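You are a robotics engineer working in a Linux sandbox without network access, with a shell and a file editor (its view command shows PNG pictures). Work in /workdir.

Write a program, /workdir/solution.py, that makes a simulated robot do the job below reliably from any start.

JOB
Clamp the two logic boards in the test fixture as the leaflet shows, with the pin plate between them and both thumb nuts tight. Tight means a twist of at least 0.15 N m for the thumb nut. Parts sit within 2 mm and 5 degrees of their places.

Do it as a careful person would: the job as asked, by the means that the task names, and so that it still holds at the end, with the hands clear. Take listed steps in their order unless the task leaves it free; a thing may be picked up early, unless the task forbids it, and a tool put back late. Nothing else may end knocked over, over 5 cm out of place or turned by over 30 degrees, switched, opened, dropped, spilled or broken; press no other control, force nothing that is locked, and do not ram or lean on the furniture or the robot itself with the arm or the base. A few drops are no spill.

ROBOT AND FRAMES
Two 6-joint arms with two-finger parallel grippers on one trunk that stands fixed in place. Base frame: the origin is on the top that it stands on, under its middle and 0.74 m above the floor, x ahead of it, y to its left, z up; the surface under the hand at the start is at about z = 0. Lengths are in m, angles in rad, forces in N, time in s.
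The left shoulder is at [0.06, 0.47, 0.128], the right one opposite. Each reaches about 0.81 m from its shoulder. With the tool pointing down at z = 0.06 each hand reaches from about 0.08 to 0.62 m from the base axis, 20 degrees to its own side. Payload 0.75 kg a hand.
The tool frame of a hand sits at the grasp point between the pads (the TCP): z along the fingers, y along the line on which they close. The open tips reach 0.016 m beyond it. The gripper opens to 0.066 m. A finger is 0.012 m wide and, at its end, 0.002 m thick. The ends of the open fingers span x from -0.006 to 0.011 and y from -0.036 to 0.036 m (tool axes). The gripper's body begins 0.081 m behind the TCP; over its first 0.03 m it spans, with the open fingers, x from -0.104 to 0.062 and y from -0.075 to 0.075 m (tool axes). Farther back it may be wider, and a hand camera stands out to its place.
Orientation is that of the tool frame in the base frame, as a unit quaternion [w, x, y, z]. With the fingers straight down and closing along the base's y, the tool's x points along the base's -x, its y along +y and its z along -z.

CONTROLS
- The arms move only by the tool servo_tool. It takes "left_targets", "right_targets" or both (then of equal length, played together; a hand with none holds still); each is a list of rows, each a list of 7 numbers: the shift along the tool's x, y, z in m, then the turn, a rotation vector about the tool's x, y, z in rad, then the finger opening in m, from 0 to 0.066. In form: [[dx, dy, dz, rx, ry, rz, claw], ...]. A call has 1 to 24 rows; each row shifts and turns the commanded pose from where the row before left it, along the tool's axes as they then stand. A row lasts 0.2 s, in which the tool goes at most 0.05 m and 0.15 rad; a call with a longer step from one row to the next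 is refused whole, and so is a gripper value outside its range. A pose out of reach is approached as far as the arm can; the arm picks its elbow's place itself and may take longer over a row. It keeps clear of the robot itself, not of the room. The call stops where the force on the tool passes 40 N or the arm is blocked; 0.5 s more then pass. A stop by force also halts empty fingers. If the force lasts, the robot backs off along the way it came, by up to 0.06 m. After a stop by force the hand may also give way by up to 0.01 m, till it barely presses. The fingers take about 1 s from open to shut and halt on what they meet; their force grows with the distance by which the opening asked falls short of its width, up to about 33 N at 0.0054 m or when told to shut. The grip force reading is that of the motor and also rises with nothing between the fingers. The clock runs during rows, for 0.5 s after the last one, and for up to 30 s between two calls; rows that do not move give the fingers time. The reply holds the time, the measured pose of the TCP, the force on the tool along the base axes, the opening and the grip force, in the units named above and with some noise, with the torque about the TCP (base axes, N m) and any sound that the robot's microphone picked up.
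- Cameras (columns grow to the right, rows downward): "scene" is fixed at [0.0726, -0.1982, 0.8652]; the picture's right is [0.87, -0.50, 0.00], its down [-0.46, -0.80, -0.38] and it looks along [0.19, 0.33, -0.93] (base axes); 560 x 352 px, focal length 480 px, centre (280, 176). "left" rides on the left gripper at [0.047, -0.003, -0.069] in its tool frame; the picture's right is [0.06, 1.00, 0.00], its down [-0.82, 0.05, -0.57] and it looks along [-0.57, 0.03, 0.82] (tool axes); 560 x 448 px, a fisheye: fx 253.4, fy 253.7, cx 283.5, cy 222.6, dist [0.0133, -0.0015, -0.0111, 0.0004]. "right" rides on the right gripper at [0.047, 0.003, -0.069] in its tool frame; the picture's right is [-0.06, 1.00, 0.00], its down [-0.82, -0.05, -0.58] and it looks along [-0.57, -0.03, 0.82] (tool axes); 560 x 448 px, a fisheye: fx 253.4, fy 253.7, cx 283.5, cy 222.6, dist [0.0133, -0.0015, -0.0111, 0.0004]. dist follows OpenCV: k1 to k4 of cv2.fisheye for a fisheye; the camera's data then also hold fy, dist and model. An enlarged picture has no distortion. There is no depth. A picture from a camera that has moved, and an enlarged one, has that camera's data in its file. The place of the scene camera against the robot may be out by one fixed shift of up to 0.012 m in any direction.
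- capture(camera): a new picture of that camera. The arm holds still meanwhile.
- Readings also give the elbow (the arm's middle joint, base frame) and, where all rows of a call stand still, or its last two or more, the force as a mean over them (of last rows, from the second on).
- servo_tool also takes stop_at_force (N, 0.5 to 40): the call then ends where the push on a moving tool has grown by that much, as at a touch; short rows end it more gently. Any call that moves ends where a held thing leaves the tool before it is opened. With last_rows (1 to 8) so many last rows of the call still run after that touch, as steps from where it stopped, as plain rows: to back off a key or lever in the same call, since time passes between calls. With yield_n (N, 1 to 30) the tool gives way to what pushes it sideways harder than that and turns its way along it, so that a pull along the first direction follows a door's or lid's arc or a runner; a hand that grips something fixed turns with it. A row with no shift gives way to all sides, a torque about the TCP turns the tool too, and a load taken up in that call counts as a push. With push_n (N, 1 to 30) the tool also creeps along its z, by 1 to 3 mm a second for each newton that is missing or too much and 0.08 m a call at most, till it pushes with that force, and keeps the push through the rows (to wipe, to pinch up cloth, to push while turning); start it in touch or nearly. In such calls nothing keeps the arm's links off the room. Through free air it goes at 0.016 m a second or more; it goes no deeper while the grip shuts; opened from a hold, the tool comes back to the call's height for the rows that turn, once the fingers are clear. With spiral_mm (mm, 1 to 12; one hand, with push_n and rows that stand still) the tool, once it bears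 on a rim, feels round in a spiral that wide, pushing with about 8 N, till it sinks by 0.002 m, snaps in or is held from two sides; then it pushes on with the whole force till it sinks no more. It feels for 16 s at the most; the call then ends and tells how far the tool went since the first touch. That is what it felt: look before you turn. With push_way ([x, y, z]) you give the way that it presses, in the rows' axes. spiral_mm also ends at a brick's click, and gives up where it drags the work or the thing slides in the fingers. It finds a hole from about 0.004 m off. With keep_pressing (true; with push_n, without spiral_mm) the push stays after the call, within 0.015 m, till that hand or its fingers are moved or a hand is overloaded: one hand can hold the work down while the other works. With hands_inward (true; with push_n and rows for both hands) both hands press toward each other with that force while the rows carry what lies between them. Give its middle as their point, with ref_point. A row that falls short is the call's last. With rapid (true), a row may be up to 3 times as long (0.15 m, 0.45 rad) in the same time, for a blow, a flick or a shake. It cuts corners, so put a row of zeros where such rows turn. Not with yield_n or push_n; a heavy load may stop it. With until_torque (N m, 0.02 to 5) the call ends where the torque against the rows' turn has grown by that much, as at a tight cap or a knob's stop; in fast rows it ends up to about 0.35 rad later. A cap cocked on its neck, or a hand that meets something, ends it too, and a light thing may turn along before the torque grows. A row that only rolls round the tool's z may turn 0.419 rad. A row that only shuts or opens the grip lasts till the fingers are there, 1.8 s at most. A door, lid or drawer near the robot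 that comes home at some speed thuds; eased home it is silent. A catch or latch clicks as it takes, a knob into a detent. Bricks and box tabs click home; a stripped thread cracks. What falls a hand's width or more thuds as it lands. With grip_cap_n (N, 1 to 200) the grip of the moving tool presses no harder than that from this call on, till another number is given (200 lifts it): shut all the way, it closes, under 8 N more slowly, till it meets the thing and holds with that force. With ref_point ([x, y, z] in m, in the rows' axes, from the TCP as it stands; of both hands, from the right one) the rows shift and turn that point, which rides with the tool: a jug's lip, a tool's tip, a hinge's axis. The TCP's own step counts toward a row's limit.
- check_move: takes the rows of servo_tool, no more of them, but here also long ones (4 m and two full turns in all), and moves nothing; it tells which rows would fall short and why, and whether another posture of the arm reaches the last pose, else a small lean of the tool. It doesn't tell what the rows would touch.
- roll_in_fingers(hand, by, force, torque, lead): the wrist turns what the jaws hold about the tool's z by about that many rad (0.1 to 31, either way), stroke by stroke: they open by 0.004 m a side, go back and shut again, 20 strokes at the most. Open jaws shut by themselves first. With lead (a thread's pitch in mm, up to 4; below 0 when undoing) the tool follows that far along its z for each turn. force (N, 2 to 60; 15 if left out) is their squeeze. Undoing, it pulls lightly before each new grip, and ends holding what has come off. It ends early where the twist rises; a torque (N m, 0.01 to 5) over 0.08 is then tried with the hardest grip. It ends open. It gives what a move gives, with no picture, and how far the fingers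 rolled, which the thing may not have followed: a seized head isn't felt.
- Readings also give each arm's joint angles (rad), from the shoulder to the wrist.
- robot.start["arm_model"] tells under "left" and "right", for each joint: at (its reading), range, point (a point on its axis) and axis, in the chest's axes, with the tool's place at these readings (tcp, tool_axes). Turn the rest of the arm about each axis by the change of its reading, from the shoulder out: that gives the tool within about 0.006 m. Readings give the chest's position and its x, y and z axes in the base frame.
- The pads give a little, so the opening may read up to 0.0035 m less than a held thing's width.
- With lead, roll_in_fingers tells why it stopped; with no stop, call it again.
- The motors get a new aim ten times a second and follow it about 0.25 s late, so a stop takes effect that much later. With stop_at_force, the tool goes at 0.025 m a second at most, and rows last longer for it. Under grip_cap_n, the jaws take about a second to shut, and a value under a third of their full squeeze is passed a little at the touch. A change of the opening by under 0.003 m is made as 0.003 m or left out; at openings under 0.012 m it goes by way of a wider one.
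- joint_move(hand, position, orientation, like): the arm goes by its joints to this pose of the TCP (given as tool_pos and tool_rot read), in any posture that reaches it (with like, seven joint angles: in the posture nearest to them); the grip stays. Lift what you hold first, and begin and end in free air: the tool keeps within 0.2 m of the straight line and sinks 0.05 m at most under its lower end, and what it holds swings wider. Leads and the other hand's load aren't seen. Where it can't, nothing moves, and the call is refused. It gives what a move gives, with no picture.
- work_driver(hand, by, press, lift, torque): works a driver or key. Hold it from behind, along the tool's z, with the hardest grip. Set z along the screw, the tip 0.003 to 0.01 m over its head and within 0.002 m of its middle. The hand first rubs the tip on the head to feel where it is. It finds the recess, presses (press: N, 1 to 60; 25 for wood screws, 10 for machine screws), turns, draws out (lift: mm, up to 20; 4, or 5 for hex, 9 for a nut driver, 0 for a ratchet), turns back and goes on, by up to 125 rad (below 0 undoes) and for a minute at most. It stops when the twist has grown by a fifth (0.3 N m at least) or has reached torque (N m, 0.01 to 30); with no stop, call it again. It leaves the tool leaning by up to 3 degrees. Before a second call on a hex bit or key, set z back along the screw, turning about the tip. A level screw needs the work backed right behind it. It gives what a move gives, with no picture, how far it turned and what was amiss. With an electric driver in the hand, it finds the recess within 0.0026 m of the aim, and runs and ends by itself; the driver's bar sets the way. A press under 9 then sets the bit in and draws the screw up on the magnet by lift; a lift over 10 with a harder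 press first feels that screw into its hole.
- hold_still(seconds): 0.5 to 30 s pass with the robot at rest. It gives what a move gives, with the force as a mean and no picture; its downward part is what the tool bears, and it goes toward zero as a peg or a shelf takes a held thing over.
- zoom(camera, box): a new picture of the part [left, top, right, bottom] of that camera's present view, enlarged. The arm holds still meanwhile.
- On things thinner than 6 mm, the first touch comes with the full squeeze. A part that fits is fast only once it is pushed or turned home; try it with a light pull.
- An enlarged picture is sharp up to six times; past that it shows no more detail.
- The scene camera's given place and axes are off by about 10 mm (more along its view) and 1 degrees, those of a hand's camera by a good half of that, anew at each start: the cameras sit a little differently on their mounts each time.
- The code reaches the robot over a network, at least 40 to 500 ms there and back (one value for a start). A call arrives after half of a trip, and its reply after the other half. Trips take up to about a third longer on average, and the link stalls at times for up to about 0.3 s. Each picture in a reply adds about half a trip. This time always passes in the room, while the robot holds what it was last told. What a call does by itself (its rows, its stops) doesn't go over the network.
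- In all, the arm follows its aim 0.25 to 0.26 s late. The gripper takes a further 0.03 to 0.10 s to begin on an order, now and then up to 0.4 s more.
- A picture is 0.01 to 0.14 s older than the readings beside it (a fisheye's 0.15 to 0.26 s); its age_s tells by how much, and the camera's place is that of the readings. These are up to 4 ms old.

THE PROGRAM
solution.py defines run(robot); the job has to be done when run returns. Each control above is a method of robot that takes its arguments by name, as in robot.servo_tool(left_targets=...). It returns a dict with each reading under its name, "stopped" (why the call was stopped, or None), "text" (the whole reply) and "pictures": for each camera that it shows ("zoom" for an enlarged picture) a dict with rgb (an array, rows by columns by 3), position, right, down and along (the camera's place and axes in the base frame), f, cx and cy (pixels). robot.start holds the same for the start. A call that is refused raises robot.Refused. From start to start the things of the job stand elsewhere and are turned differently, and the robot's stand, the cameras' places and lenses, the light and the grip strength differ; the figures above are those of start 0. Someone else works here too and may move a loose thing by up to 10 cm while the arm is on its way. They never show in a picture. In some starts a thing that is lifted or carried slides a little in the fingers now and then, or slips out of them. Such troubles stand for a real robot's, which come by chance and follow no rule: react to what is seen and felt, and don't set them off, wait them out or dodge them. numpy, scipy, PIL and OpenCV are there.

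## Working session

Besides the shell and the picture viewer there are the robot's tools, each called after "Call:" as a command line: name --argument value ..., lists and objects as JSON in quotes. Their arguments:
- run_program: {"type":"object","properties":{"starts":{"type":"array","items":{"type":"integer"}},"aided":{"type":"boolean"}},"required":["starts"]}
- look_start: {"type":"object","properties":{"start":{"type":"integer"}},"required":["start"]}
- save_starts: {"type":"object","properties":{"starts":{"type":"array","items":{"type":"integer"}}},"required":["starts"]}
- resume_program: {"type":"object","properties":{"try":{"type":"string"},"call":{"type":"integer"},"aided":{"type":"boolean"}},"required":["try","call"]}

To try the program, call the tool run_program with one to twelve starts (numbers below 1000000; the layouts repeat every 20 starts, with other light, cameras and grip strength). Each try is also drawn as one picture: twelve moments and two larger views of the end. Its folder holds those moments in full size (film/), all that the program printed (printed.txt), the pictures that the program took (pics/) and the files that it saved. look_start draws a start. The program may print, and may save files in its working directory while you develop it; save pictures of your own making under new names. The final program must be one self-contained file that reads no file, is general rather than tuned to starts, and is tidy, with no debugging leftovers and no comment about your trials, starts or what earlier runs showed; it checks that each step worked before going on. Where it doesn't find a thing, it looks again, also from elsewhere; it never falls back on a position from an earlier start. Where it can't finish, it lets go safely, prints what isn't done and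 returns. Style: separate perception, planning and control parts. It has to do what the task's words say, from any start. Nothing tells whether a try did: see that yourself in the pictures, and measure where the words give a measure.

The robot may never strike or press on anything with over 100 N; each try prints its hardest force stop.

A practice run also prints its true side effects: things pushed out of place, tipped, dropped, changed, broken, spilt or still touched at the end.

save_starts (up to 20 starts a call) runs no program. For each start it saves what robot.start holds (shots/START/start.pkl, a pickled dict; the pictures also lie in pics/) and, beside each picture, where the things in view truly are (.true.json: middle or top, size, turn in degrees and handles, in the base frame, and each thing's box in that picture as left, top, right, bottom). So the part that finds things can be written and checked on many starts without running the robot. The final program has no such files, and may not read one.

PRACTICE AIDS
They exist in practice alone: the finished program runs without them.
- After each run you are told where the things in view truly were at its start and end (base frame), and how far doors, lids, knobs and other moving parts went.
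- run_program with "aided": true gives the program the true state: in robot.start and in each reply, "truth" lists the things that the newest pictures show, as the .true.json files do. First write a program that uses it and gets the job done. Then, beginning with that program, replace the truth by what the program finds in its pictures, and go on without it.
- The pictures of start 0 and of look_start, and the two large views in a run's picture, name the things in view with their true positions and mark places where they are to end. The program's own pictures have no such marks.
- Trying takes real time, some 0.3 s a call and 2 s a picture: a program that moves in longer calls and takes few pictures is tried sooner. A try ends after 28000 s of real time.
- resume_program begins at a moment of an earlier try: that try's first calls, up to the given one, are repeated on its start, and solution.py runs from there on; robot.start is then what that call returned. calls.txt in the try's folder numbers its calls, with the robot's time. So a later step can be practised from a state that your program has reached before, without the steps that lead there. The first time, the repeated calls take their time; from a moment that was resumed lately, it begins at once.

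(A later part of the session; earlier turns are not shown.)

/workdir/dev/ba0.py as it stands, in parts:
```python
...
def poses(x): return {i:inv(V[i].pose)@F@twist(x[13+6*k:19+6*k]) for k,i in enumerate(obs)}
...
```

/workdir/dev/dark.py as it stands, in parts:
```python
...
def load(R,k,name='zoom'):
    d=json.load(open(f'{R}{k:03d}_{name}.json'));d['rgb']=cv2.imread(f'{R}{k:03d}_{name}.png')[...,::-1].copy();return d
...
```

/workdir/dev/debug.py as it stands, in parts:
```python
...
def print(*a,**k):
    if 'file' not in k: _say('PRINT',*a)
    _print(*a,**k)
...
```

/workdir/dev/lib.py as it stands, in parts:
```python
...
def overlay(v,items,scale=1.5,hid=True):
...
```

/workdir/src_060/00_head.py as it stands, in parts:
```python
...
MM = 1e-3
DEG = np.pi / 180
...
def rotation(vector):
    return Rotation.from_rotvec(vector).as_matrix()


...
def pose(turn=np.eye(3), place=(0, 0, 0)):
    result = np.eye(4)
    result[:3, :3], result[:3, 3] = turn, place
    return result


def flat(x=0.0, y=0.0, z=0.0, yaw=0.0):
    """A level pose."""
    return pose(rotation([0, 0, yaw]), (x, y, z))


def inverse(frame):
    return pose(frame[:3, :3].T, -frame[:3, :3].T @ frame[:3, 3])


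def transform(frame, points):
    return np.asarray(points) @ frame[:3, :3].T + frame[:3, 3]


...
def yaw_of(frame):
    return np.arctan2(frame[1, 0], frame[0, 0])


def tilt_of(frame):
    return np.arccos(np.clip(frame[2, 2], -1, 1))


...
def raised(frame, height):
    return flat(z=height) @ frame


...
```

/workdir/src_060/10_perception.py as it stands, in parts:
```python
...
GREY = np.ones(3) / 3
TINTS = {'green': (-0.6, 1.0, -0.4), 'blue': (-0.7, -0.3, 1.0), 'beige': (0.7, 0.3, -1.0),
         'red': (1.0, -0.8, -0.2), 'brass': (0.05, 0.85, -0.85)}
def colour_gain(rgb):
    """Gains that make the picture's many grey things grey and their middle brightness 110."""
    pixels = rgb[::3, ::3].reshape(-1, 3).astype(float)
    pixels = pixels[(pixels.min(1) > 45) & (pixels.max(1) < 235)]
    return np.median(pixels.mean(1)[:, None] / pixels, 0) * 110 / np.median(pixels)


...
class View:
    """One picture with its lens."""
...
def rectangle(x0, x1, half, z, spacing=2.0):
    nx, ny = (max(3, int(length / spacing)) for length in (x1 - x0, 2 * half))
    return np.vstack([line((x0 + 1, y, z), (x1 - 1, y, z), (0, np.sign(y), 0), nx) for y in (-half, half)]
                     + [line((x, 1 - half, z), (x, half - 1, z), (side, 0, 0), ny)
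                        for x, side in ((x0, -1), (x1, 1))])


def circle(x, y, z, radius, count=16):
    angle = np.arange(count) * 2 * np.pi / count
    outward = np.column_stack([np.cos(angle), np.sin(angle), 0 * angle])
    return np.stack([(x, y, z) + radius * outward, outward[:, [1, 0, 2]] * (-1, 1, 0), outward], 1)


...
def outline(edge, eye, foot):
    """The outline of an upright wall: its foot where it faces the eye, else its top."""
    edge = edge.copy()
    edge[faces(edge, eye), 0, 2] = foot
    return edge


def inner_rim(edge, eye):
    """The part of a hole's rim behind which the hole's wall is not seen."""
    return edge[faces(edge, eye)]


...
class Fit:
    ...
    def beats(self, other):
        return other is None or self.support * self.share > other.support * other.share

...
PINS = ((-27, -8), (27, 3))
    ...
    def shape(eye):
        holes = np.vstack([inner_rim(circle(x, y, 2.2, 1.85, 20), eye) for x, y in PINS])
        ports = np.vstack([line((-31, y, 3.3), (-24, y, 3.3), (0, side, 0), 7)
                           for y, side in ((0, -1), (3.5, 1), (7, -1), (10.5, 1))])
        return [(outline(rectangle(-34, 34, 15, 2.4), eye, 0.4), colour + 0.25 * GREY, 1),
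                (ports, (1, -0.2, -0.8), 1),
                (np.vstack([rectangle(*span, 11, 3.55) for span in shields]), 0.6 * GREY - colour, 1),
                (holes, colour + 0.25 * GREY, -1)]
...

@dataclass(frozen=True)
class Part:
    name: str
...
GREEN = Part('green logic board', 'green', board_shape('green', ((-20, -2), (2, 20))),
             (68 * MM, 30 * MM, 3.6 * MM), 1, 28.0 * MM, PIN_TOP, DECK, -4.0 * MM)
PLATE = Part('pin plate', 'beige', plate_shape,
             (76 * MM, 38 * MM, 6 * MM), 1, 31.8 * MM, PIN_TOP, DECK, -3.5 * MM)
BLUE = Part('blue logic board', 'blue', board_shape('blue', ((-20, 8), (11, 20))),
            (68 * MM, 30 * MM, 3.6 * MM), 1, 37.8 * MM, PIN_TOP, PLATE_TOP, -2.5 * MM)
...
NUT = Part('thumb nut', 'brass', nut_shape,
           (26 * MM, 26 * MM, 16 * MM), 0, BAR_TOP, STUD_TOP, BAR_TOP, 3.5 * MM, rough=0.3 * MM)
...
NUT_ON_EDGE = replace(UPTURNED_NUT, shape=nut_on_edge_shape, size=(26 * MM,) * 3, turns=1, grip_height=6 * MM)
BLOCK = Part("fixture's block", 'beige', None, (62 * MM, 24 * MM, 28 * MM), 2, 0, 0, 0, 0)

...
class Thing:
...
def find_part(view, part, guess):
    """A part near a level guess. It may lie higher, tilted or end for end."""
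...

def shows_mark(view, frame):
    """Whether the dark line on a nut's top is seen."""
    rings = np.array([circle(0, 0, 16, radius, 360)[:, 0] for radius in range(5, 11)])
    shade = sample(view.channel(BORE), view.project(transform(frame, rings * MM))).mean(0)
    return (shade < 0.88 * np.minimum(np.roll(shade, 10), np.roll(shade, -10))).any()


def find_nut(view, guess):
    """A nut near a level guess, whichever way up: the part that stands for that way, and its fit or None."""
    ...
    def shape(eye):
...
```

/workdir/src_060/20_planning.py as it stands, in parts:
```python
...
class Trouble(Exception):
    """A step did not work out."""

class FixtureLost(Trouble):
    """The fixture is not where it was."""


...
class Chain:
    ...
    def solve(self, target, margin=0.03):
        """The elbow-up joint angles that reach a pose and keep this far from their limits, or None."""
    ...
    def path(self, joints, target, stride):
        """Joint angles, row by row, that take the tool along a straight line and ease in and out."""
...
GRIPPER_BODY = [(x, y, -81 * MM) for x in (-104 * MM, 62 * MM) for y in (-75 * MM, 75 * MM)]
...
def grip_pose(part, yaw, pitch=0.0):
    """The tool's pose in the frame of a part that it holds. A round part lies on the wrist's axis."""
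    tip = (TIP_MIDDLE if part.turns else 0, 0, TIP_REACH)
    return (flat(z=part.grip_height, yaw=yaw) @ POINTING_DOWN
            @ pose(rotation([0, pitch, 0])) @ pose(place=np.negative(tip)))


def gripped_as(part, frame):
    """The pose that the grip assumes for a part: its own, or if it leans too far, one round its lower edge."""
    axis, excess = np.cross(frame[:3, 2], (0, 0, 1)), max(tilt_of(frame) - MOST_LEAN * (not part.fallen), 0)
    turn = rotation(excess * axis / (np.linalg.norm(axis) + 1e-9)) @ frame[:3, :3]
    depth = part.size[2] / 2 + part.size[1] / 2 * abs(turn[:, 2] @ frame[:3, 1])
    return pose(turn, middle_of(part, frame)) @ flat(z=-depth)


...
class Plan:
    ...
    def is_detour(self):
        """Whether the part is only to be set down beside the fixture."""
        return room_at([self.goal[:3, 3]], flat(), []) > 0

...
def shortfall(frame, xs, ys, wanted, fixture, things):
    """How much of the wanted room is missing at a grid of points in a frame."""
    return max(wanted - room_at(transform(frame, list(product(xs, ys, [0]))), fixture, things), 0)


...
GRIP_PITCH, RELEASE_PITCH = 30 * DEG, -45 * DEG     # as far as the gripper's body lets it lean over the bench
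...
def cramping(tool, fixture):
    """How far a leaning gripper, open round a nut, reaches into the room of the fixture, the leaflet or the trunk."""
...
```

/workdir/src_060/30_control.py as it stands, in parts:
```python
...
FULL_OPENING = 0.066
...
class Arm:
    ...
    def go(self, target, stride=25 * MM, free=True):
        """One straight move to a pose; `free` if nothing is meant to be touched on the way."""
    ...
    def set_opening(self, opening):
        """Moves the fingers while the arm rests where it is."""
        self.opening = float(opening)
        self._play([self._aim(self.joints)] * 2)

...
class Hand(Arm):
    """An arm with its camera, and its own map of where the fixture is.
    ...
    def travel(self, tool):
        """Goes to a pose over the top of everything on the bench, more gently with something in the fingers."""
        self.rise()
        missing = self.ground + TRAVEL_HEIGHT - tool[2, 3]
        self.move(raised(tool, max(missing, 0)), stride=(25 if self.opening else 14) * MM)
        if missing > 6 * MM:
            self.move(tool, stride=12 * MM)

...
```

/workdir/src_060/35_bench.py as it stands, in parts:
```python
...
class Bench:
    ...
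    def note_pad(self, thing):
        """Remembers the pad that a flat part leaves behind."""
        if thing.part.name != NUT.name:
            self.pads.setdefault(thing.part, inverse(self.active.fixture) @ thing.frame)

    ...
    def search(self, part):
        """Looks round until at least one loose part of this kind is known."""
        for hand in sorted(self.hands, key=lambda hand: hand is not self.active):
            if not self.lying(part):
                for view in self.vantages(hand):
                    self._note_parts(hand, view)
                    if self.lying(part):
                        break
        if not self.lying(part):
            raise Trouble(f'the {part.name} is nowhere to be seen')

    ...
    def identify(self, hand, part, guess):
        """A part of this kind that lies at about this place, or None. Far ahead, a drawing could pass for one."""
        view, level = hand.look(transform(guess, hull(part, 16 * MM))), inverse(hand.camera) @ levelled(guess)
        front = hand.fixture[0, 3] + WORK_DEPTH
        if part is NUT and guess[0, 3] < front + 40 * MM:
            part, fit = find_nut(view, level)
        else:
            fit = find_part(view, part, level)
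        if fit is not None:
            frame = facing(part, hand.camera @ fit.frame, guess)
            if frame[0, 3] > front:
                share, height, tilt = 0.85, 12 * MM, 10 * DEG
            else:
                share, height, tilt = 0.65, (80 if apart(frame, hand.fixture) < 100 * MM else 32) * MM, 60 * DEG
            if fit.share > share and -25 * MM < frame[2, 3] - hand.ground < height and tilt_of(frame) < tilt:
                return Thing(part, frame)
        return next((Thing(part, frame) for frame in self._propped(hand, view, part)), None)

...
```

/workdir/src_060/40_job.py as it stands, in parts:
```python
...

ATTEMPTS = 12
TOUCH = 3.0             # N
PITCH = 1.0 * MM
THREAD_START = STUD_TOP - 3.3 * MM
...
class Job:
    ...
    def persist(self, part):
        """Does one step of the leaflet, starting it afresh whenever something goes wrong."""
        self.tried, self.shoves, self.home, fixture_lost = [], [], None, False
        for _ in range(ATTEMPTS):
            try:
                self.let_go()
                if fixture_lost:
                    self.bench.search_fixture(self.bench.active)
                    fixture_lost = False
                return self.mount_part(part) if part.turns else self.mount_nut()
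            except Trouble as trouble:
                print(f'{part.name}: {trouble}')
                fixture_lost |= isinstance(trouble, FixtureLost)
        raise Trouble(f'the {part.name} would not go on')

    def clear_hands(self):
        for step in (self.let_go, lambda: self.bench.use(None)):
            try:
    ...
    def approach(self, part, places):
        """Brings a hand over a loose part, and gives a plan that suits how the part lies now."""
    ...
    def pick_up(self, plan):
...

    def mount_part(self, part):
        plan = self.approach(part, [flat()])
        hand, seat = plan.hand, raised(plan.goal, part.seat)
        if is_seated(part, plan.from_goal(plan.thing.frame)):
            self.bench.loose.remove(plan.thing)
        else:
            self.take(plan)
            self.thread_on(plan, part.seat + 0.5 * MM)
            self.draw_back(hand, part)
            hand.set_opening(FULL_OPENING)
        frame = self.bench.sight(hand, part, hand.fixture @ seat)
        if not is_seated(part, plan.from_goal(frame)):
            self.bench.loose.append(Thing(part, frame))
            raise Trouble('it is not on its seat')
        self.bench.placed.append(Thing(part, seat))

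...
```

View /workdir/pics/a.png

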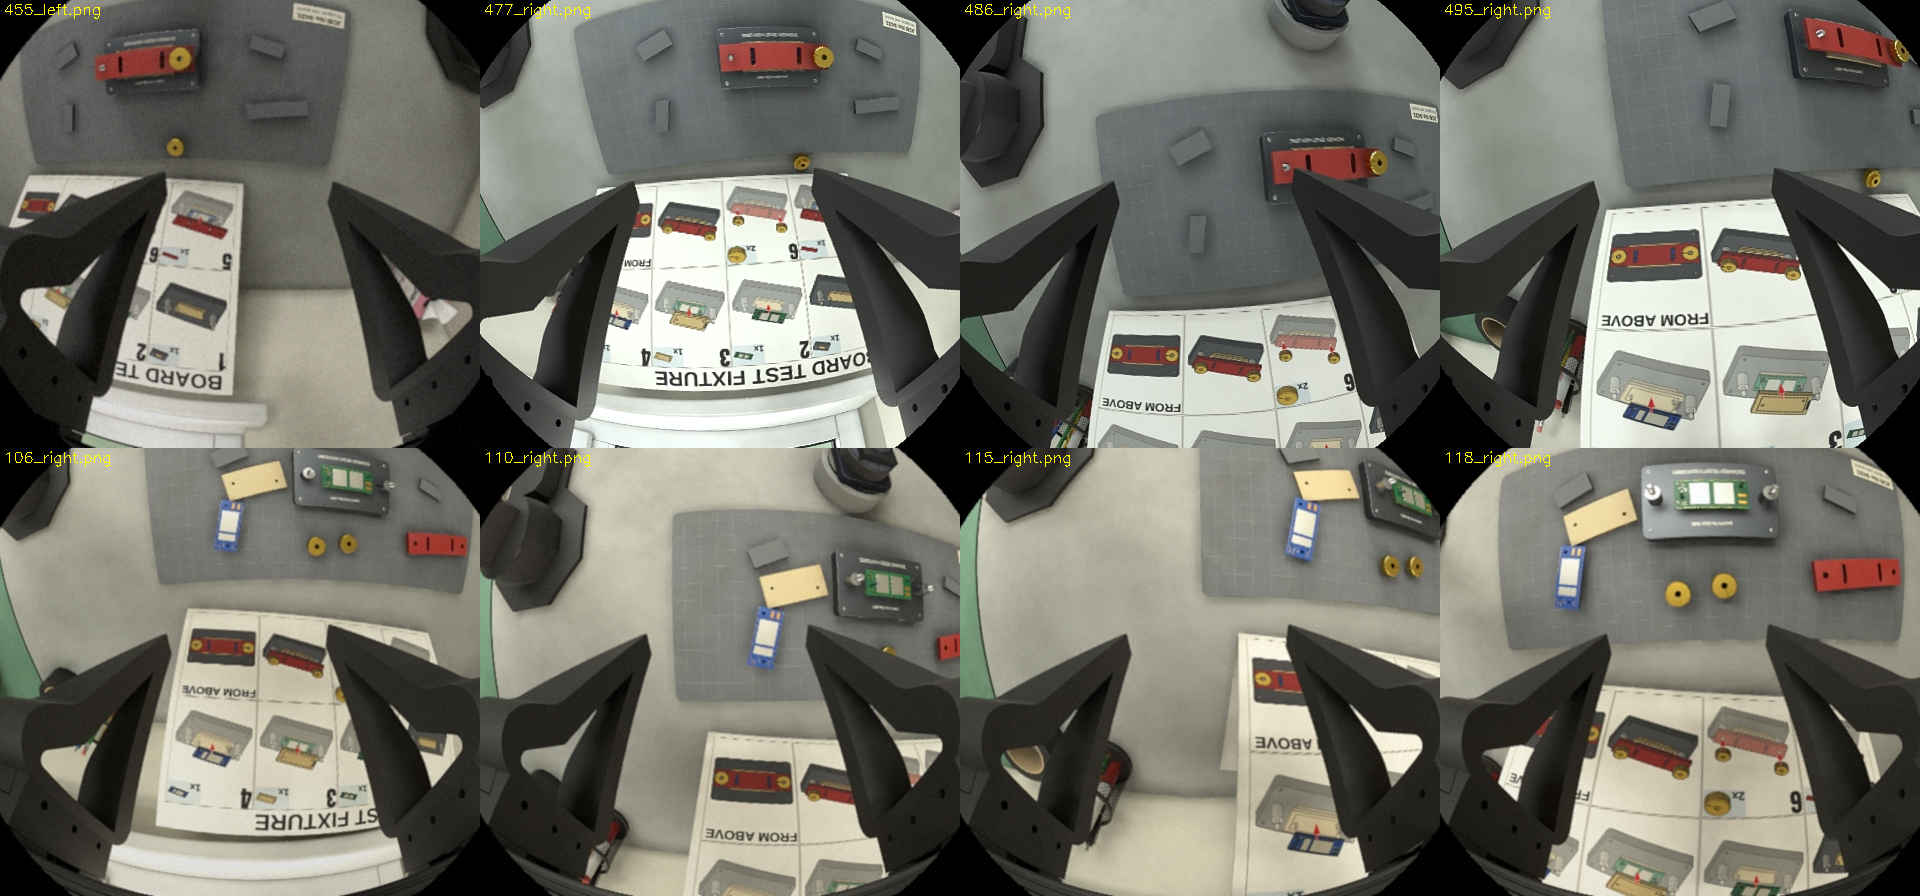

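```bash
cd /workdir && sed -n '100,420p' src/20_planning.py
```

```text
POINTING_DOWN = pose(np.diag([1.0, -1.0, -1.0]))
TRAVEL_HEIGHT = 95 * MM     # of the TCP over the fixture's foot
STROKE = 2.6                # the wrist turns a nut from -STROKE to STROKE
MOST_LEAN = 20 * DEG        # of the gripper over the bench, so that its body clears the studs
FIXTURE_SIZE = (132 * MM, 80 * MM)
GRIPPER_BODY = [(x, y, -81 * MM) for x in (-104 * MM, 62 * MM) for y in (-75 * MM, 75 * MM)]
TRUNK_ROOM = 30 * MM        # round the base's axis
WORK_DEPTH = 0.14           # ahead of the fixture; beyond it stands the leaflet
# The studs and pins, each as a point on its axis and its radius.
UPRIGHTS = np.array([(x, 0, 42, 7) for x in (-STUD_X, STUD_X)] + [(x, y, 42, 2) for x, y in PINS]) * MM


def grip_pose(part, yaw, pitch=0.0):
    """The tool's pose in the frame of a part that it holds. A round part lies on the wrist's axis."""
    tip = (TIP_MIDDLE if part.turns else 0, 0, TIP_REACH)
    return (flat(z=part.grip_height, yaw=yaw) @ POINTING_DOWN
            @ pose(rotation([0, pitch, 0])) @ pose(place=np.negative(tip)))


def gripped_as(part, frame):
    """The pose that the grip assumes for a part: its own, or if it leans too far, one round its lower edge."""
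    axis, excess = np.cross(frame[:3, 2], (0, 0, 1)), max(tilt_of(frame) - MOST_LEAN * (not part.fallen), 0)
    turn = rotation(excess * axis / (np.linalg.norm(axis) + 1e-9)) @ frame[:3, :3]
    depth = part.size[2] / 2 + part.size[1] / 2 * abs(turn[:, 2] @ frame[:3, 1])
    return pose(turn, middle_of(part, frame)) @ flat(z=-depth)


def clear_opening(part):
    """The opening with which the fingers pass on both sides of a part."""
    return part.size[1] + 12 * MM


def strain(hand, tools):
    """How awkward these tool poses are for an arm; infinite if one is out of reach."""
    total = 0.0
    for tool in tools:
        joints = hand.chain.solve(hand.as_read(tool), margin=0.12)
        if joints is None:
            return np.inf
        total += 0.1 / joints[2] + 0.02 * joints[5] ** 2
    return total / len(tools)


def room_at(points, fixture, things):
    """How far the nearest of these points is, sideways, from the fixture and from other things."""
    outlines = [(FIXTURE_SIZE, fixture)] + [(thing.part.size[:2], thing.frame) for thing in things]
    return min((np.abs(transform(inverse(frame), points)[:, :2]) - np.divide(size, 2)).max(1).min()
               for size, frame in outlines)


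def room_at_uprights(tool, opening, fixture):
    """How far the fingers stay from the fixture's studs and pins, sideways."""
    x, y, _ = transform(inverse(tool) @ fixture, UPRIGHTS[:, :3]).T
    beside = np.maximum(np.abs(x - 2 * MM) - 11 * MM, np.abs(np.abs(y) - opening / 2 - 3 * MM) - 8 * MM)
    return (beside - UPRIGHTS[:, 3]).min()


def into_trunk(tool):
    """How far the gripper's body reaches into the room that the trunk needs."""
    low, high = np.min(GRIPPER_BODY, 0), np.max(GRIPPER_BODY, 0)
    axis = transform(inverse(tool), (0, 0, transform(tool, (0, 0, low[2]))[2]))
    return max(TRUNK_ROOM - np.maximum(low - axis, axis - high)[:2].max(), 0)


def crowding(tool, opening, fixture, things):
    """How near the fingers come to other things and the gripper to the trunk, and how far it leaves the work area."""
    fingers = transform(tool, [(x, side * (opening / 2 + out), TIP_REACH) for side in (-1, 1)
                               for x, out in ((-7 * MM, 3 * MM), (12 * MM, 8 * MM))])
    overhang = np.linalg.norm(transform(tool, GRIPPER_BODY)[:, :2] - fixture[:2, 3], axis=1).max() - 0.18
    return (np.clip(1 - room_at(fingers, fixture, things) / (10 * MM), 0, 2) + 3 * max(overhang, 0)
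            + np.clip(1 - room_at_uprights(tool, opening, fixture) / (3 * MM), 0, 4) + into_trunk(tool) / (10 * MM))


@dataclass
class Plan:
    hand: object
    thing: Thing
    grip: np.ndarray        # the tool in the part's frame
    goal: np.ndarray        # the part's place in the fixture's frame, at height 0

    def repeats(self, other):
        """Whether both plans bring the same hand to the fixture in the same way."""
        return self.hand is other.hand and np.allclose(self.goal @ self.grip, other.goal @ other.grip, atol=0.03)

    def lookout(self):
        """The tool's pose, high over the part, from which it is looked at before the grip."""
        over = levelled(self.thing.frame) @ self.grip
        return raised(over, max(self.hand.ground + TRAVEL_HEIGHT - over[2, 3], 40 * MM))

    def from_goal(self, frame):
        """A pose of the hand's map, in the frame of the goal."""
        return inverse(self.hand.fixture @ self.goal) @ frame

    def is_detour(self):
        """Whether the part is only to be set down beside the fixture."""
        return room_at([self.goal[:3, 3]], flat(), []) > 0

    def swing(self):
        """How far a flat part has to be turned on its way to the goal."""
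        return abs(yaw_of(self.from_goal(self.thing.frame))) * bool(self.thing.part.turns)


def ways_to_place(hand, part, places):
    """The grips and goals among which a hand can choose, each with its cost."""
    for place in places:
        if part.turns:
            for aside, pitch, yaw, turn in product((0, -20, 20), (0, -8, 8, -16, 16), (0, np.pi), range(part.turns)):
                grip = flat(x=aside * MM) @ grip_pose(part, yaw, pitch * DEG)
                yield grip, place @ flat(yaw=turn * np.pi), abs(pitch * DEG) + abs(aside) / 40
        else:
            at_stud = hand.chain.yaw_for_roll((hand.fixture @ place)[:3, 3], -STROKE) - yaw_of(hand.fixture)
            for yaw in np.arange(0, 360, 30) * DEG:
                yield grip_pose(part, yaw), place @ flat(yaw=at_stud - yaw), 0.0


def is_threaded(part, relative):
    """Whether a pose, given in the frame of the part's goal, is on the pins or studs."""
    return (not part.fallen and np.hypot(*relative[:2, 3]) < 10 * MM and tilt_of(relative) < 15 * DEG
            and part.seat - 8 * MM < relative[2, 3] < part.guide_top + 8 * MM)


def choose_plan(hands, choices, places, things, failed):
    """The easiest way to bring one of these things to one of these places. One that is there goes first."""
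    best, least = None, np.inf
    for hand, thing in product(hands, choices):
        part, others = thing.part, [other for other in things if other is not thing]
        start = gripped_as(part, thing.frame)
        ways = [] if part.fallen else list(ways_to_place(hand, part, places))
        for grip, goal, cost in ways + list(detours(hand, thing, others)):
            plan = Plan(hand, thing, grip, goal)
            cost += 0.15 * plan.swing() + 0.06 * sum(map(plan.repeats, failed)) ** 2
            if not is_threaded(part, plan.from_goal(thing.frame)):
                cost += 10 + crowding(start @ grip, clear_opening(part), hand.fixture, others)
            if cost < least:
                tools = [start @ grip, hand.fixture @ raised(goal, part.seat) @ grip]
                tools += [raised(tool, hand.ground + TRAVEL_HEIGHT - tool[2, 3]) for tool in tools]
                cost += strain(hand, tools) if np.isfinite(strain(hand, [plan.lookout()])) else np.inf
            if cost < least:
                best, least = plan, cost
    if best is None:
        raise Trouble(f'neither hand can bring the {choices[0].part.name} to its place')
    return best


def release_pose(plan, held, place):
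    """The tool's pose, turned as for the planned grip, that brings the middle of a held part to a place."""
    part, tool = plan.thing.part, place @ plan.grip
    return pose(place=middle_of(part, place) - middle_of(part, tool @ held)) @ tool


def misplacement(part, relative):
    """How far the worse end of a part lies from its goal, sideways."""
    ends = np.array([(side * 0.4 * part.size[0] * bool(part.turns), 0, 0) for side in (-1, 1)])
    turn = wrap(yaw_of(relative), 2 * np.pi / max(part.turns, 1))
    return np.linalg.norm(transform(flat(*relative[:2, 3], 0, turn), ends) - ends, axis=1).max()


def is_seated(part, relative):
    """Whether a pose, given in the frame of the part's goal, is the part's seat."""
    return (misplacement(part, relative) < 1.8 * MM and abs(relative[2, 3] - part.seat) < 2 * MM
            and tilt_of(relative) < 3.5 * DEG)


# --------------------------------------------------------------------------------------
# Freeing a fallen part that the fingers cannot get round
# --------------------------------------------------------------------------------------

def nearest_wall(point, fixture):
    """The foot of the fixture's side next to a point (x along it, y outward), and half its length."""
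    walls = [(fixture @ flat(yaw=k * np.pi / 2) @ flat(y=FIXTURE_SIZE[1 - k % 2] / 2), FIXTURE_SIZE[k % 2] / 2)
             for k in range(4)]
    return max(walls, key=lambda wall: transform(inverse(wall[0]), point)[1])


def propped_at(patch, fixture):
    """The rough pose of a flat part that leans on the fixture, if a patch lies along its side, else None."""
    wall, half = nearest_wall(patch[:3, 3], fixture)
    relative = inverse(wall) @ patch
    x, y, _ = relative[:3, 3]
    if abs(x) < half + 10 * MM and -8 * MM < y < 14 * MM and abs(relative[0, 0]) > 0.95:
        return tilted(wall @ flat(x, 5 * MM, 13 * MM), (-55, 0), 0)
    return None


def is_propped(thing, fixture):
    """Whether a flat part stands on its long edge and leans on the fixture."""
    relative = inverse(nearest_wall(thing.frame[:3, 3], fixture)[0]) @ thing.frame
    return (thing.part.turns > 0 and relative[1, 2] > np.sin(28 * DEG) and abs(relative[0, 0]) > 0.9
            and -8 * MM < relative[1, 3] < 20 * MM and relative[2, 3] < DECK + 2 * MM)


@dataclass
class Shove:
    """A way to move a part with the fingers' ends."""
    tool: np.ndarray        # the pose in which they are set down
    opening: float
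    way: np.ndarray         # the level direction in which they then go
    length: float
    cost: float             # mostly the room that is missing, in m

    def likeness(self, other):
        return max(self.way @ other.way, 0) * (apart(self.tool, other.tool) < 15 * MM)

    def into_trunk(self):
        return max(into_trunk(pose(place=far * self.way) @ self.tool) for far in np.linspace(0, self.length, 4))


def tips_at(point, like):
    """The tool's pose with the fingers' ends at a point, turned like another."""
    return pose(like[:3, :3], point) @ pose(place=(-TIP_MIDDLE, 0, -TIP_REACH))


def shortfall(frame, xs, ys, wanted, fixture, things):
    """How much of the wanted room is missing at a grid of points in a frame."""
    return max(wanted - room_at(transform(frame, list(product(xs, ys, [0]))), fixture, things), 0)


def pushes(plan, *surroundings):
    """Pushes against an end of a part, till its sides have passed what stands next to them."""
    (length, width, _), fixture = plan.thing.part.size, plan.hand.fixture
    grip, inner = levelled(plan.thing.frame) @ plan.grip, (-width / 4, width / 4)
    beside = [side * (width / 2 + out * MM) for side in (-1, 1) for out in (4, 12)]
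    for turn, veer, far in product((0, np.pi), np.array([0, -10, 10]) * DEG, np.arange(15, 70, 10) * MM):
        ahead = flat(*plan.thing.frame[:2, 3], plan.hand.ground, yaw_of(grip) + turn)
        start, way = ahead @ flat(x=-length / 2 - 13 * MM, yaw=veer), np.linspace(0, far, 6)
        landing = shortfall(start, (-7 * MM, 9 * MM), inner, 2 * MM, *surroundings)
        fingers = shortfall(start, way + 15 * MM, [0], 25 * MM, *surroundings)
        front = shortfall(ahead, way + length / 2, inner, 2 * MM, *surroundings)
        sides = shortfall(ahead, (far - 8 * MM, far + 8 * MM), beside, 8 * MM, *surroundings)
        outward = apart(ahead @ flat(x=far), fixture) - apart(ahead, fixture)
        cost = 3 * landing + 0.2 * fingers + front + sides + 0.05 * far + 0.02 * outward
        yield Shove(tips_at(start[:3, 3], grip), 12 * MM, start[:3, 0], far + 11 * MM, cost)


def drags(plan, *surroundings):
    """Drags with the fingers on a part's top. They go any way, but the fingers may slide."""
    part, frame, far = plan.thing.part, plan.thing.frame, 25 * MM
    tool = tips_at(transform(frame, (0, 0, part.size[2])), levelled(frame) @ plan.grip)
    points = transform(frame, np.vstack([hull(part) * (share, 1, 0) for share in (0, 0.3, 0.6, 1)]))
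    for way in circle(0, 0, 0, 1)[:, 0]:
        yield Shove(tool, 0.0, way, far, 10 * MM + 0.3 * (far - room_at(points + far * way, *surroundings)))


def slides(plan, *surroundings):
    """Pushes along the fixture's foot that take a propped part past the corner, where it falls flat."""
    part, frame = plan.thing.part, plan.thing.frame
    wall, half = nearest_wall(frame[:3, 3], plan.hand.fixture)
    middle, end = (inverse(wall) @ frame)[0, 3], part.size[0] / 2
    for sign, past in product((-1, 1), (15 * MM, 30 * MM, end + 5 * MM)):
        start, far = middle - sign * (end + 18 * MM), half + past - sign * middle
        landing = shortfall(wall, [start], [12 * MM], 8 * MM, *surroundings)
        front = shortfall(wall, middle + sign * (end + np.linspace(0, far, 8)), [12 * MM], 8 * MM, *surroundings)
        cost = 3 * landing + front + 0.1 * far - 0.2 * past
        for stance, beside in ((gripped_as(part, frame), 4 * MM), (levelled(frame), 11 * MM)):
            tool = tips_at(transform(wall, (start, beside, 0)), stance @ plan.grip)
            yield Shove(tool, 0.0, sign * wall[:3, 0], far + 16 * MM, cost + 2 * beside)


def choose_shove(plan, things, earlier):
    """The shove that frees a part best. One that was tried where the part still lies counts less."""
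    hand, thing = plan.hand, plan.thing
    if is_propped(thing, hand.fixture):
        kinds = [slides]
    else:
        kinds = [pushes, drags] if middle_of(thing.part, thing.frame)[2] < hand.ground + 14 * MM else [drags]
    return min((shove for kind in kinds for shove in kind(plan, hand.fixture, things)),
               key=lambda shove: shove.cost + 2 * shove.into_trunk() + 10 * MM * sum(map(shove.likeness, earlier)))


# --------------------------------------------------------------------------------------
# Detours for a nut: rolling it back onto its collar, or passing it to the other hand
# --------------------------------------------------------------------------------------

HANDOVER = flat(y=-75 * MM)     # a place that both hands reach, in the fixture's frame
GRIP_PITCH, RELEASE_PITCH = 30 * DEG, -45 * DEG     # as far as the gripper's body lets it lean over the bench
FIXTURE_TOPS = np.vstack([rectangle(-66, 66, 40, 20, 5), rectangle(-65, 65, 19, 50, 5)]
                         + [circle(x, 0, 66, 13) for x in (-STUD_X, STUD_X)])[:, 0] * MM


def cramping(tool, fixture):
    """How far a leaning gripper, open round a nut, reaches into the room of the fixture, the leaflet or the trunk."""
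    x, y, z = transform(inverse(tool) @ fixture, FIXTURE_TOPS).T
    behind = TIP_REACH - z
    front, back, side = (np.interp(behind / MM, (0, 86, 90), sizes) * MM
                         for sizes in ((10, 30, 70), (2, 40, 112), (22, 70, 83)))
    into_fixture = np.min([front - x, back + x, side - np.abs(y), behind], 0).max()
    into_leaflet = ((transform(tool, GRIPPER_BODY) - fixture[:3, 3]) @ (1, 0, -0.5)).max() - WORK_DEPTH
    return max(into_fixture, into_leaflet, into_trunk(tool))


def clearing(hand, things):
    """A free place beside the fixture, in its frame, at which the gripper can lean both ways."""
    def cost(place):
        frame = hand.fixture @ place
        tools = [frame @ grip_pose(NUT_ON_EDGE, 0, pitch) for pitch in (GRIP_PITCH, RELEASE_PITCH)]
        lacks = [shortfall(frame, [0], [0], 35 * MM, hand.fixture, things)]
        lacks += [cramping(tool, hand.fixture) for tool in tools]
        return sum(lacks) / (10 * MM) + strain(hand, tools + [raised(tool, TRAVEL_HEIGHT) for tool in tools])

    side = np.sign(transform(inverse(hand.fixture), hand.chain.shoulder)[0])
    places = product((150, 170, 190), range(-30, 71, 20), range(0, 360, 45))
    return min((flat(side * x * MM, y * MM, 0, yaw * DEG) for x, y, yaw in places), key=cost)


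def detours(hand, thing, things):
    """Like ways_to_place, but dearer. A leaning gripper reaches farther, and rolls a nut by leaning the other way."""
    part, yaws = thing.part, [np.pi] if thing.part.turns else np.arange(0, 360, 30) * DEG
    if part is NUT:
        goal = HANDOVER @ flat(yaw=yaw_of(thing.frame) - yaw_of(hand.fixture))
        for lean, yaw in product(np.array([0, 12, 24]) * DEG, yaws):
            yield grip_pose(part, yaw, -lean), goal, 20 + 3 * lean
    elif part.fallen:
        place = clearing(hand, things)
        for less, yaw in product(np.array([0, 10, 20, 30, 50, 65]) * DEG, yaws):
            grip = grip_pose(part, yaw, GRIP_PITCH - less)
            goal = place @ grip_pose(part, 0, RELEASE_PITCH) @ inverse(grip)
            goal[:3, 3] += middle_of(NUT, place) - middle_of(part, goal)
            yield grip, goal, 20 + 3 * less + cramping(gripped_as(part, thing.frame) @ grip, hand.fixture) / MM
```

```bash
cd /workdir/dev && cat > edge.py <<'E'
from dark import *
R='/workdir/runs/060_start106001/pics/'
ims=[]
for side,ks in (('right',range(478,528)),('left',range(581,615))):
  gain=colour_gain(load(R,0,side)['rgb'])
  for k in ks:
    if not os.path.exists(f'{R}{k:03d}_zoom.png'): continue
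    v=View(load(R,k),gain);ray=v.given[:3,:3]@np.r_[(v.size/2-v.centre)/v.focal,1]
    p=v.given[:3,3]+ray*(0.02-v.given[2,3])/ray[2]
    if p[0]>.6 or p[0]<.3 or len(ims)>=16: continue
    part,f=find_nut(v,inverse(v.given)@flat(p[0],p[1],.008))
    T=None if f is None else v.given@f.frame
    print(k,p*1e3,None if f is None else (part.shape.__name__,round(f.share,2),T[:3,3]*1e3,round(tilt_of(T)/DEG)))
    ims.append(cv2.putText(cv2.resize(overlay(v,[(part.shape,f.frame)] if f else [],1),(230,230)),str(k),(3,14),0,.5,(255,0,0)))
while len(ims)%8: ims.append(ims[0]*0)
cv2.imwrite('/workdir/pics/a.png',np.vstack([np.hstack(ims[i:i+8]) for i in range(0,len(ims),8)])[...,::-1])
E
time timeout 100 python3 edge.py; grep -n "" ../runs/060_start106001/calls.txt | sed -n '425,452p' | cut -d: -f2 | tr '\n' ';'; sed -n '88,104p' ../runs/060_start110008/calls.txt | tr '\n' ';'
```

```text
478 [349.97   2.    20.  ] ('upturned_nut_shape', 0.99, array([366.4 ,   4.2 ,  -5.38]), 16)
479 [459.53 -95.95  20.  ] None
480 [ 493.95 -149.26   20.  ] None
481 [477.48 -21.73  20.  ] None
483 [ 541.44 -100.84   20.  ] ('nut_shape', 0.74, array([473.22, -99.26,  82.18]), 7)
484 [528.81 -87.24  20.  ] ('nut_shape', 0.73, array([473.57, -99.31,  81.86]), 7)
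488 [ 491.1  -195.82   20.  ] ('nut_shape', 0.7, array([ 563.06, -205.03,  -72.64]), 10)
489 [ 461.63 -237.18   20.  ] None
490 [ 470.24 -338.64   20.  ] None
491 [473.49 -62.59  20.  ] None
492 [ 514.71 -107.56   20.  ] ('nut_shape', 0.69, array([ 571.23, -104.77,  -54.38]), 7)
493 [499.11  24.13  20.  ] None
496 [336.94  -2.42  20.  ] ('upturned_nut_shape', 0.92, array([348.05,   5.51,  -6.01]), 15)
499 [357.34   9.31  20.  ] ('upturned_nut_shape', 0.82, array([370.32,  11.09,   3.45]), 14)
504 [350.09   0.84  20.  ] ('upturned_nut_shape', 0.99, array([366.06,   4.57,  -4.85]), 16)
505 [459.5  -96.33  20.  ] None
425 552.0 s servo_tool;426 552.2 s zoom;427 554.8 s servo_tool;428 555.7 s joint_move;429 561.4 s servo_tool;430 562.8 s servo_tool;431 563.0 s capture;432 563.4 s zoom;433 564.2 s zoom;434 564.9 s zoom;435 565.6 s zoom;436 566.3 s zoom;437 567.0 s zoom;438 569.6 s servo_tool;439 569.8 s capture;440 570.3 s zoom;441 570.6 s zoom;442 571.3 s zoom;443 572.0 s zoom;444 572.7 s zoom;445 573.4 s zoom;446 574.0 s zoom;447 576.6 s servo_tool;448 576.8 s capture;449 577.2 s zoom;450 584.5 s servo_tool;451 588.2 s servo_tool;452 588.4 s zoom;88 101.6 s joint_move;89 106.7 s servo_tool;90 106.8 s capture;91 107.0 s zoom;92 107.8 s zoom;93 109.9 s servo_tool;94 110.0 s capture;95 110.2 s zoom;96 111.1 s zoom;97 113.1 s servo_tool;98 113.2 s capture;99 113.5 s zoom;100 117.3 s servo_tool;101 117.3 s capture;102 117.6 s zoom;103 118.4 s zoom;104 118.5 s zoom;
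real	0m34.500s
user	0m34.459s
sys	0m0.156s
```

View /workdir/pics/a.png

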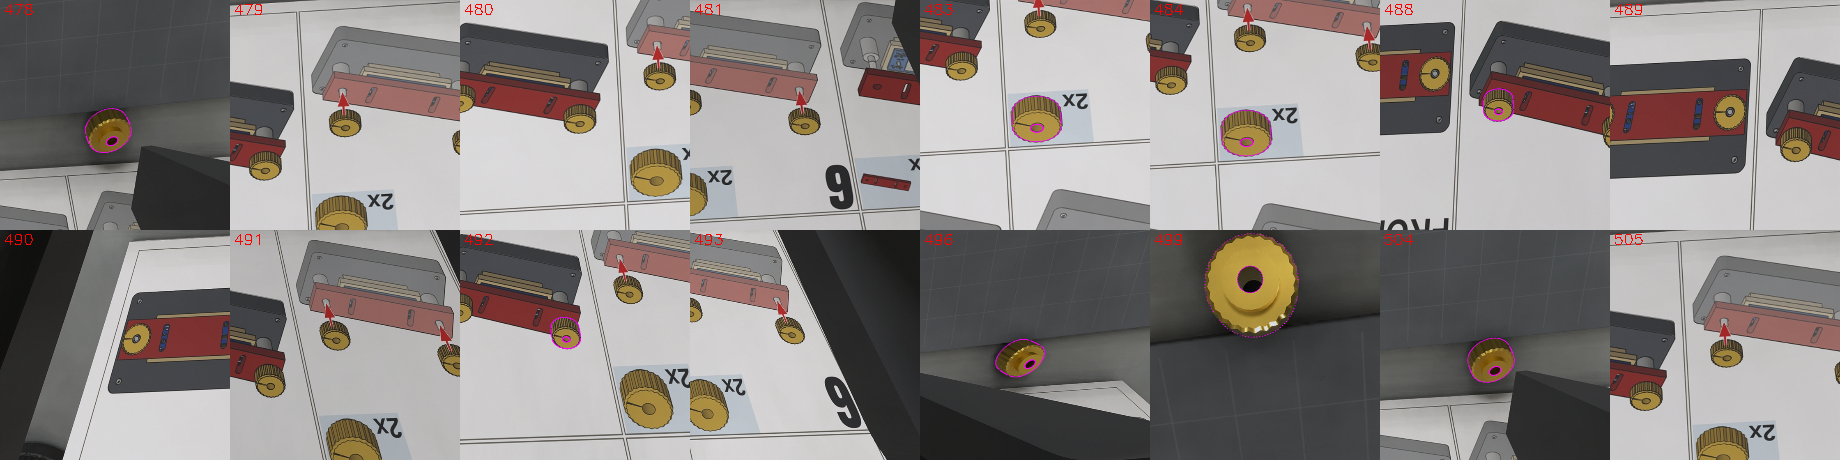

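```bash
cd /workdir && grep -n -B1 -A4 "class FixtureLost" src/*.py && python3 - <<'E'
def sub(p,a,b):
    s=open(p).read();assert s.count(a)==1,(p,a,s.count(a));open(p,'w').write(s.replace(a,b))
P,L,B,J,H='src/10_perception.py','src/20_planning.py','src/35_bench.py','src/40_job.py','src/00_head.py'
sub(H,'class FixtureLost(Trouble):','''class PartLost(Trouble):
    """A look round from every side has not shown a part."""


class FixtureLost(Trouble):''')
sub(P,'''@dataclass(frozen=True)
class Part:''','''def upturned(part, foot):
    """A board or plate on its face, known by its outline (from this height up) and its mirrored holes."""
    (length, width, height), colour = np.divide(part.size, MM), np.array(TINTS[part.tint]) + 0.3 * GREY

    def shape(eye):
        holes = np.vstack([inner_rim(circle(x, -y, height - 0.2, 1.85, 40), eye) for x, y in PINS])
        return [(outline(rectangle(-length / 2, length / 2, width / 2, height - 0.2), eye, foot), colour, 1),
                (holes, colour, -1)]
    return replace(part, shape=shape, seat=0.0, grip_height=-1 * MM, fallen=True)


@dataclass(frozen=True)
class Part:''')
sub(P,'''BLOCK = Part(''','''UPTURNED = {GREEN: upturned(GREEN, 1.2), PLATE: upturned(PLATE, 0.2), BLUE: upturned(BLUE, 1.2)}
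BLOCK = Part(''')
sub(P,'''def shows_mark(view, frame):''','''def find_either_face(view, part, guess):
    """A board or plate near a level guess: the part that stands for the way up that it lies, and its fit or None."""
    fit, other = find_part(view, part, guess), find_part(view, UPTURNED[part], guess)
    return (UPTURNED[part], other) if other and other.share > 0.8 and other.beats(fit) else (part, fit)


def shows_mark(view, frame):''')
sub(B,'''            part, fit = find_nut(view, level)
''','''            part, fit = find_nut(view, level)
        elif part in UPTURNED and part in self.pads:
            part, fit = find_either_face(view, part, level)
''')
sub(B,'0.85, 12 * MM, 10 * DEG','0.85, 12 * MM, 25 * DEG')
sub(B,"raise Trouble(f'the {part.name} is nowhere to be seen')","raise PartLost(f'the {part.name} is nowhere to be seen')")
sub(B,"if thing.part.name != NUT.name:","if thing.part.turns and not thing.part.fallen:")
sub(L,"# Detours for a nut: rolling it back onto its collar, or passing it to the other hand","# Detours: turning a fallen part right way up, or passing a nut to the other hand")
sub(L,'''FIXTURE_TOPS = ''','''# The tool's pose, in the frame of the place where it is to land, that lets a flat part tip over its end.
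FLIP_PITCH, FLIP_TURN = 20 * DEG, 102 * DEG
TIPPING = flat(x=-27 * MM, z=73 * MM) @ grip_pose(UPTURNED[PLATE], 0, FLIP_PITCH - FLIP_TURN)
FIXTURE_TOPS = ''')
sub(L,'''def clearing(hand, things):
    """A free place beside the fixture, in its frame, at which the gripper can lean both ways."""
    def cost(place):
        frame = hand.fixture @ place
        tools = [frame @ grip_pose(NUT_ON_EDGE, 0, pitch) for pitch in (GRIP_PITCH, RELEASE_PITCH)]
        lacks = [shortfall(frame, [0], [0], 35 * MM, hand.fixture, things)]
''','''def before_tipping(tool):
    """The tool's pose in which a flat part is still carried level, over the one in which it is let go."""
    return raised(tool @ pose(rotation([0, FLIP_TURN, 0])), 22 * MM)


def clearing(hand, things, stances, length=0.0):
    """A free place beside the fixture, in its frame, at which the tool can take these poses."""
    def cost(place):
        frame = hand.fixture @ place
        tools = [frame @ stance for stance in stances]
        lacks = [shortfall(frame, np.linspace(-length, length, 3) / 2, [0], 35 * MM, hand.fixture, things)]
''')
sub(L,'''    elif part.fallen:
        place = clearing(hand, things)
''','''    elif part in UPTURNED.values():
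        place = clearing(hand, things, [before_tipping(TIPPING), TIPPING], part.size[0])
        for yaw in (0, np.pi):
            grip = flat(yaw=yaw) @ flat(x=-22 * MM) @ grip_pose(part, 0, FLIP_PITCH)
            cramp = cramping(gripped_as(part, thing.frame) @ grip, hand.fixture)
            yield grip, place @ TIPPING @ inverse(grip), 20 + max(cramp, 0) / MM
    elif part.fallen:
        place = clearing(hand, things, [grip_pose(NUT_ON_EDGE, 0, pitch) for pitch in (GRIP_PITCH, RELEASE_PITCH)])
''')
sub(J,'ATTEMPTS = 12\n','ATTEMPTS = 12\nSEARCHES = 3\n')
sub(J,'''self.tried, self.shoves, self.home, fixture_lost = [], [], None, False''','''self.tried, self.shoves, self.home, fixture_lost, searches = [], [], None, False, 0''')
sub(J,'''                fixture_lost |= isinstance(trouble, FixtureLost)
''','''                fixture_lost |= isinstance(trouble, FixtureLost)
                searches += isinstance(trouble, PartLost)
                if searches == SEARCHES:
                    raise
''')
sub(J,'''    def mount_part(self, part):
        plan = self.approach(part, [flat()])
''','''    def turn_over(self, plan):
        """Stands a flat part on end, a little past upright, and lets it tip onto its proper face."""
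        self.pick_up(plan)
        hand, tool = plan.hand, plan.hand.fixture @ plan.goal @ plan.grip
        hand.travel(before_tipping(tool))
        hand.travel(tool)
        self.held = None
        hand.set_opening(FULL_OPENING)
        hand.travel(before_tipping(tool))

    def mount_part(self, part):
        plan = self.approach(part, [flat()])
        if plan.is_detour():
            self.turn_over(plan)
            raise Trouble('it had fallen on its face')
''')
E
cd dev && cat farstub 2>/dev/null; cat > flipplan.py <<'E'
from lib import *
from dark import load
R='/workdir/runs/060_start110008/pics/'
gain=colour_gain(load(R,0,'right')['rgb']);ims=[]
for k in range(107,130):
    if not os.path.exists(f'{R}{k:03d}_zoom.png'): continue
    v=View(load(R,k),gain);ray=v.given[:3,:3]@np.r_[(v.size/2-v.centre)/v.focal,1];p=v.given[:3,3]+ray*(0.01-v.given[2,3])/ray[2]
    if np.hypot(p[0]-.161,p[1]+.089)>.04: continue
    part,f=find_either_face(v,PLATE,inverse(v.given)@flat(p[0],p[1],.008))
    print(k,part.fallen,f and (f.share,(v.given@f.frame)[:3,3]*1e3))
st=pickle.load(open(sorted(glob.glob('/workdir/shots/*/start.pkl'))[0],'rb'))
class Rb: start=st;Refused=Exception
for side in ('right','left'):
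  h=Hand(Rb,side)
  for fx,fy in ((.155,.025),(.155,-.025),(.205,.075),(.205,-.025),(.255,.025),(.305,.025)):
    h.fixture=flat(fx,fy,.006,-np.pi/2)
    pl=h.fixture@clearing(h,[],[before_tipping(TIPPING),TIPPING],.076);T=pl@TIPPING
    q=h.chain.solve(T,margin=.12)
    print(side,fx,fy,pl[:2,3],round(yaw_of(pl)/DEG),'shoulder at',round(np.arctan2(*(h.chain.shoulder-pl[:3,3])[1::-1])/DEG),q,'cramp',round(cramping(T,h.fixture)*1e3),'low',round(transform(T,GRIPPER_BODY)[:,2].min()*1e3),h.chain.solve(before_tipping(T)))
E
time python3 flipplan.py
```

```text
src/20_planning.py-8-
src/20_planning.py:9:class FixtureLost(Trouble):
src/20_planning.py-10-    """The fixture is not where it was."""
src/20_planning.py-11-
src/20_planning.py-12-
src/20_planning.py-13-def gap(start, end):Traceback (most recent call last):
  File "<stdin>", line 4, in <module>
  File "<stdin>", line 2, in sub
AssertionError: ('src/00_head.py', 'class FixtureLost(Trouble):', 0)
Traceback (most recent call last):
  File "/workdir/dev/flipplan.py", line 9, in <module>
    part,f=find_either_face(v,PLATE,inverse(v.given)@flat(p[0],p[1],.008))
           ^^^^^^^^^^^^^^^^
NameError: name 'find_either_face' is not defined

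real	0m0.320s
user	0m0.456s
sys	0m0.042s
```

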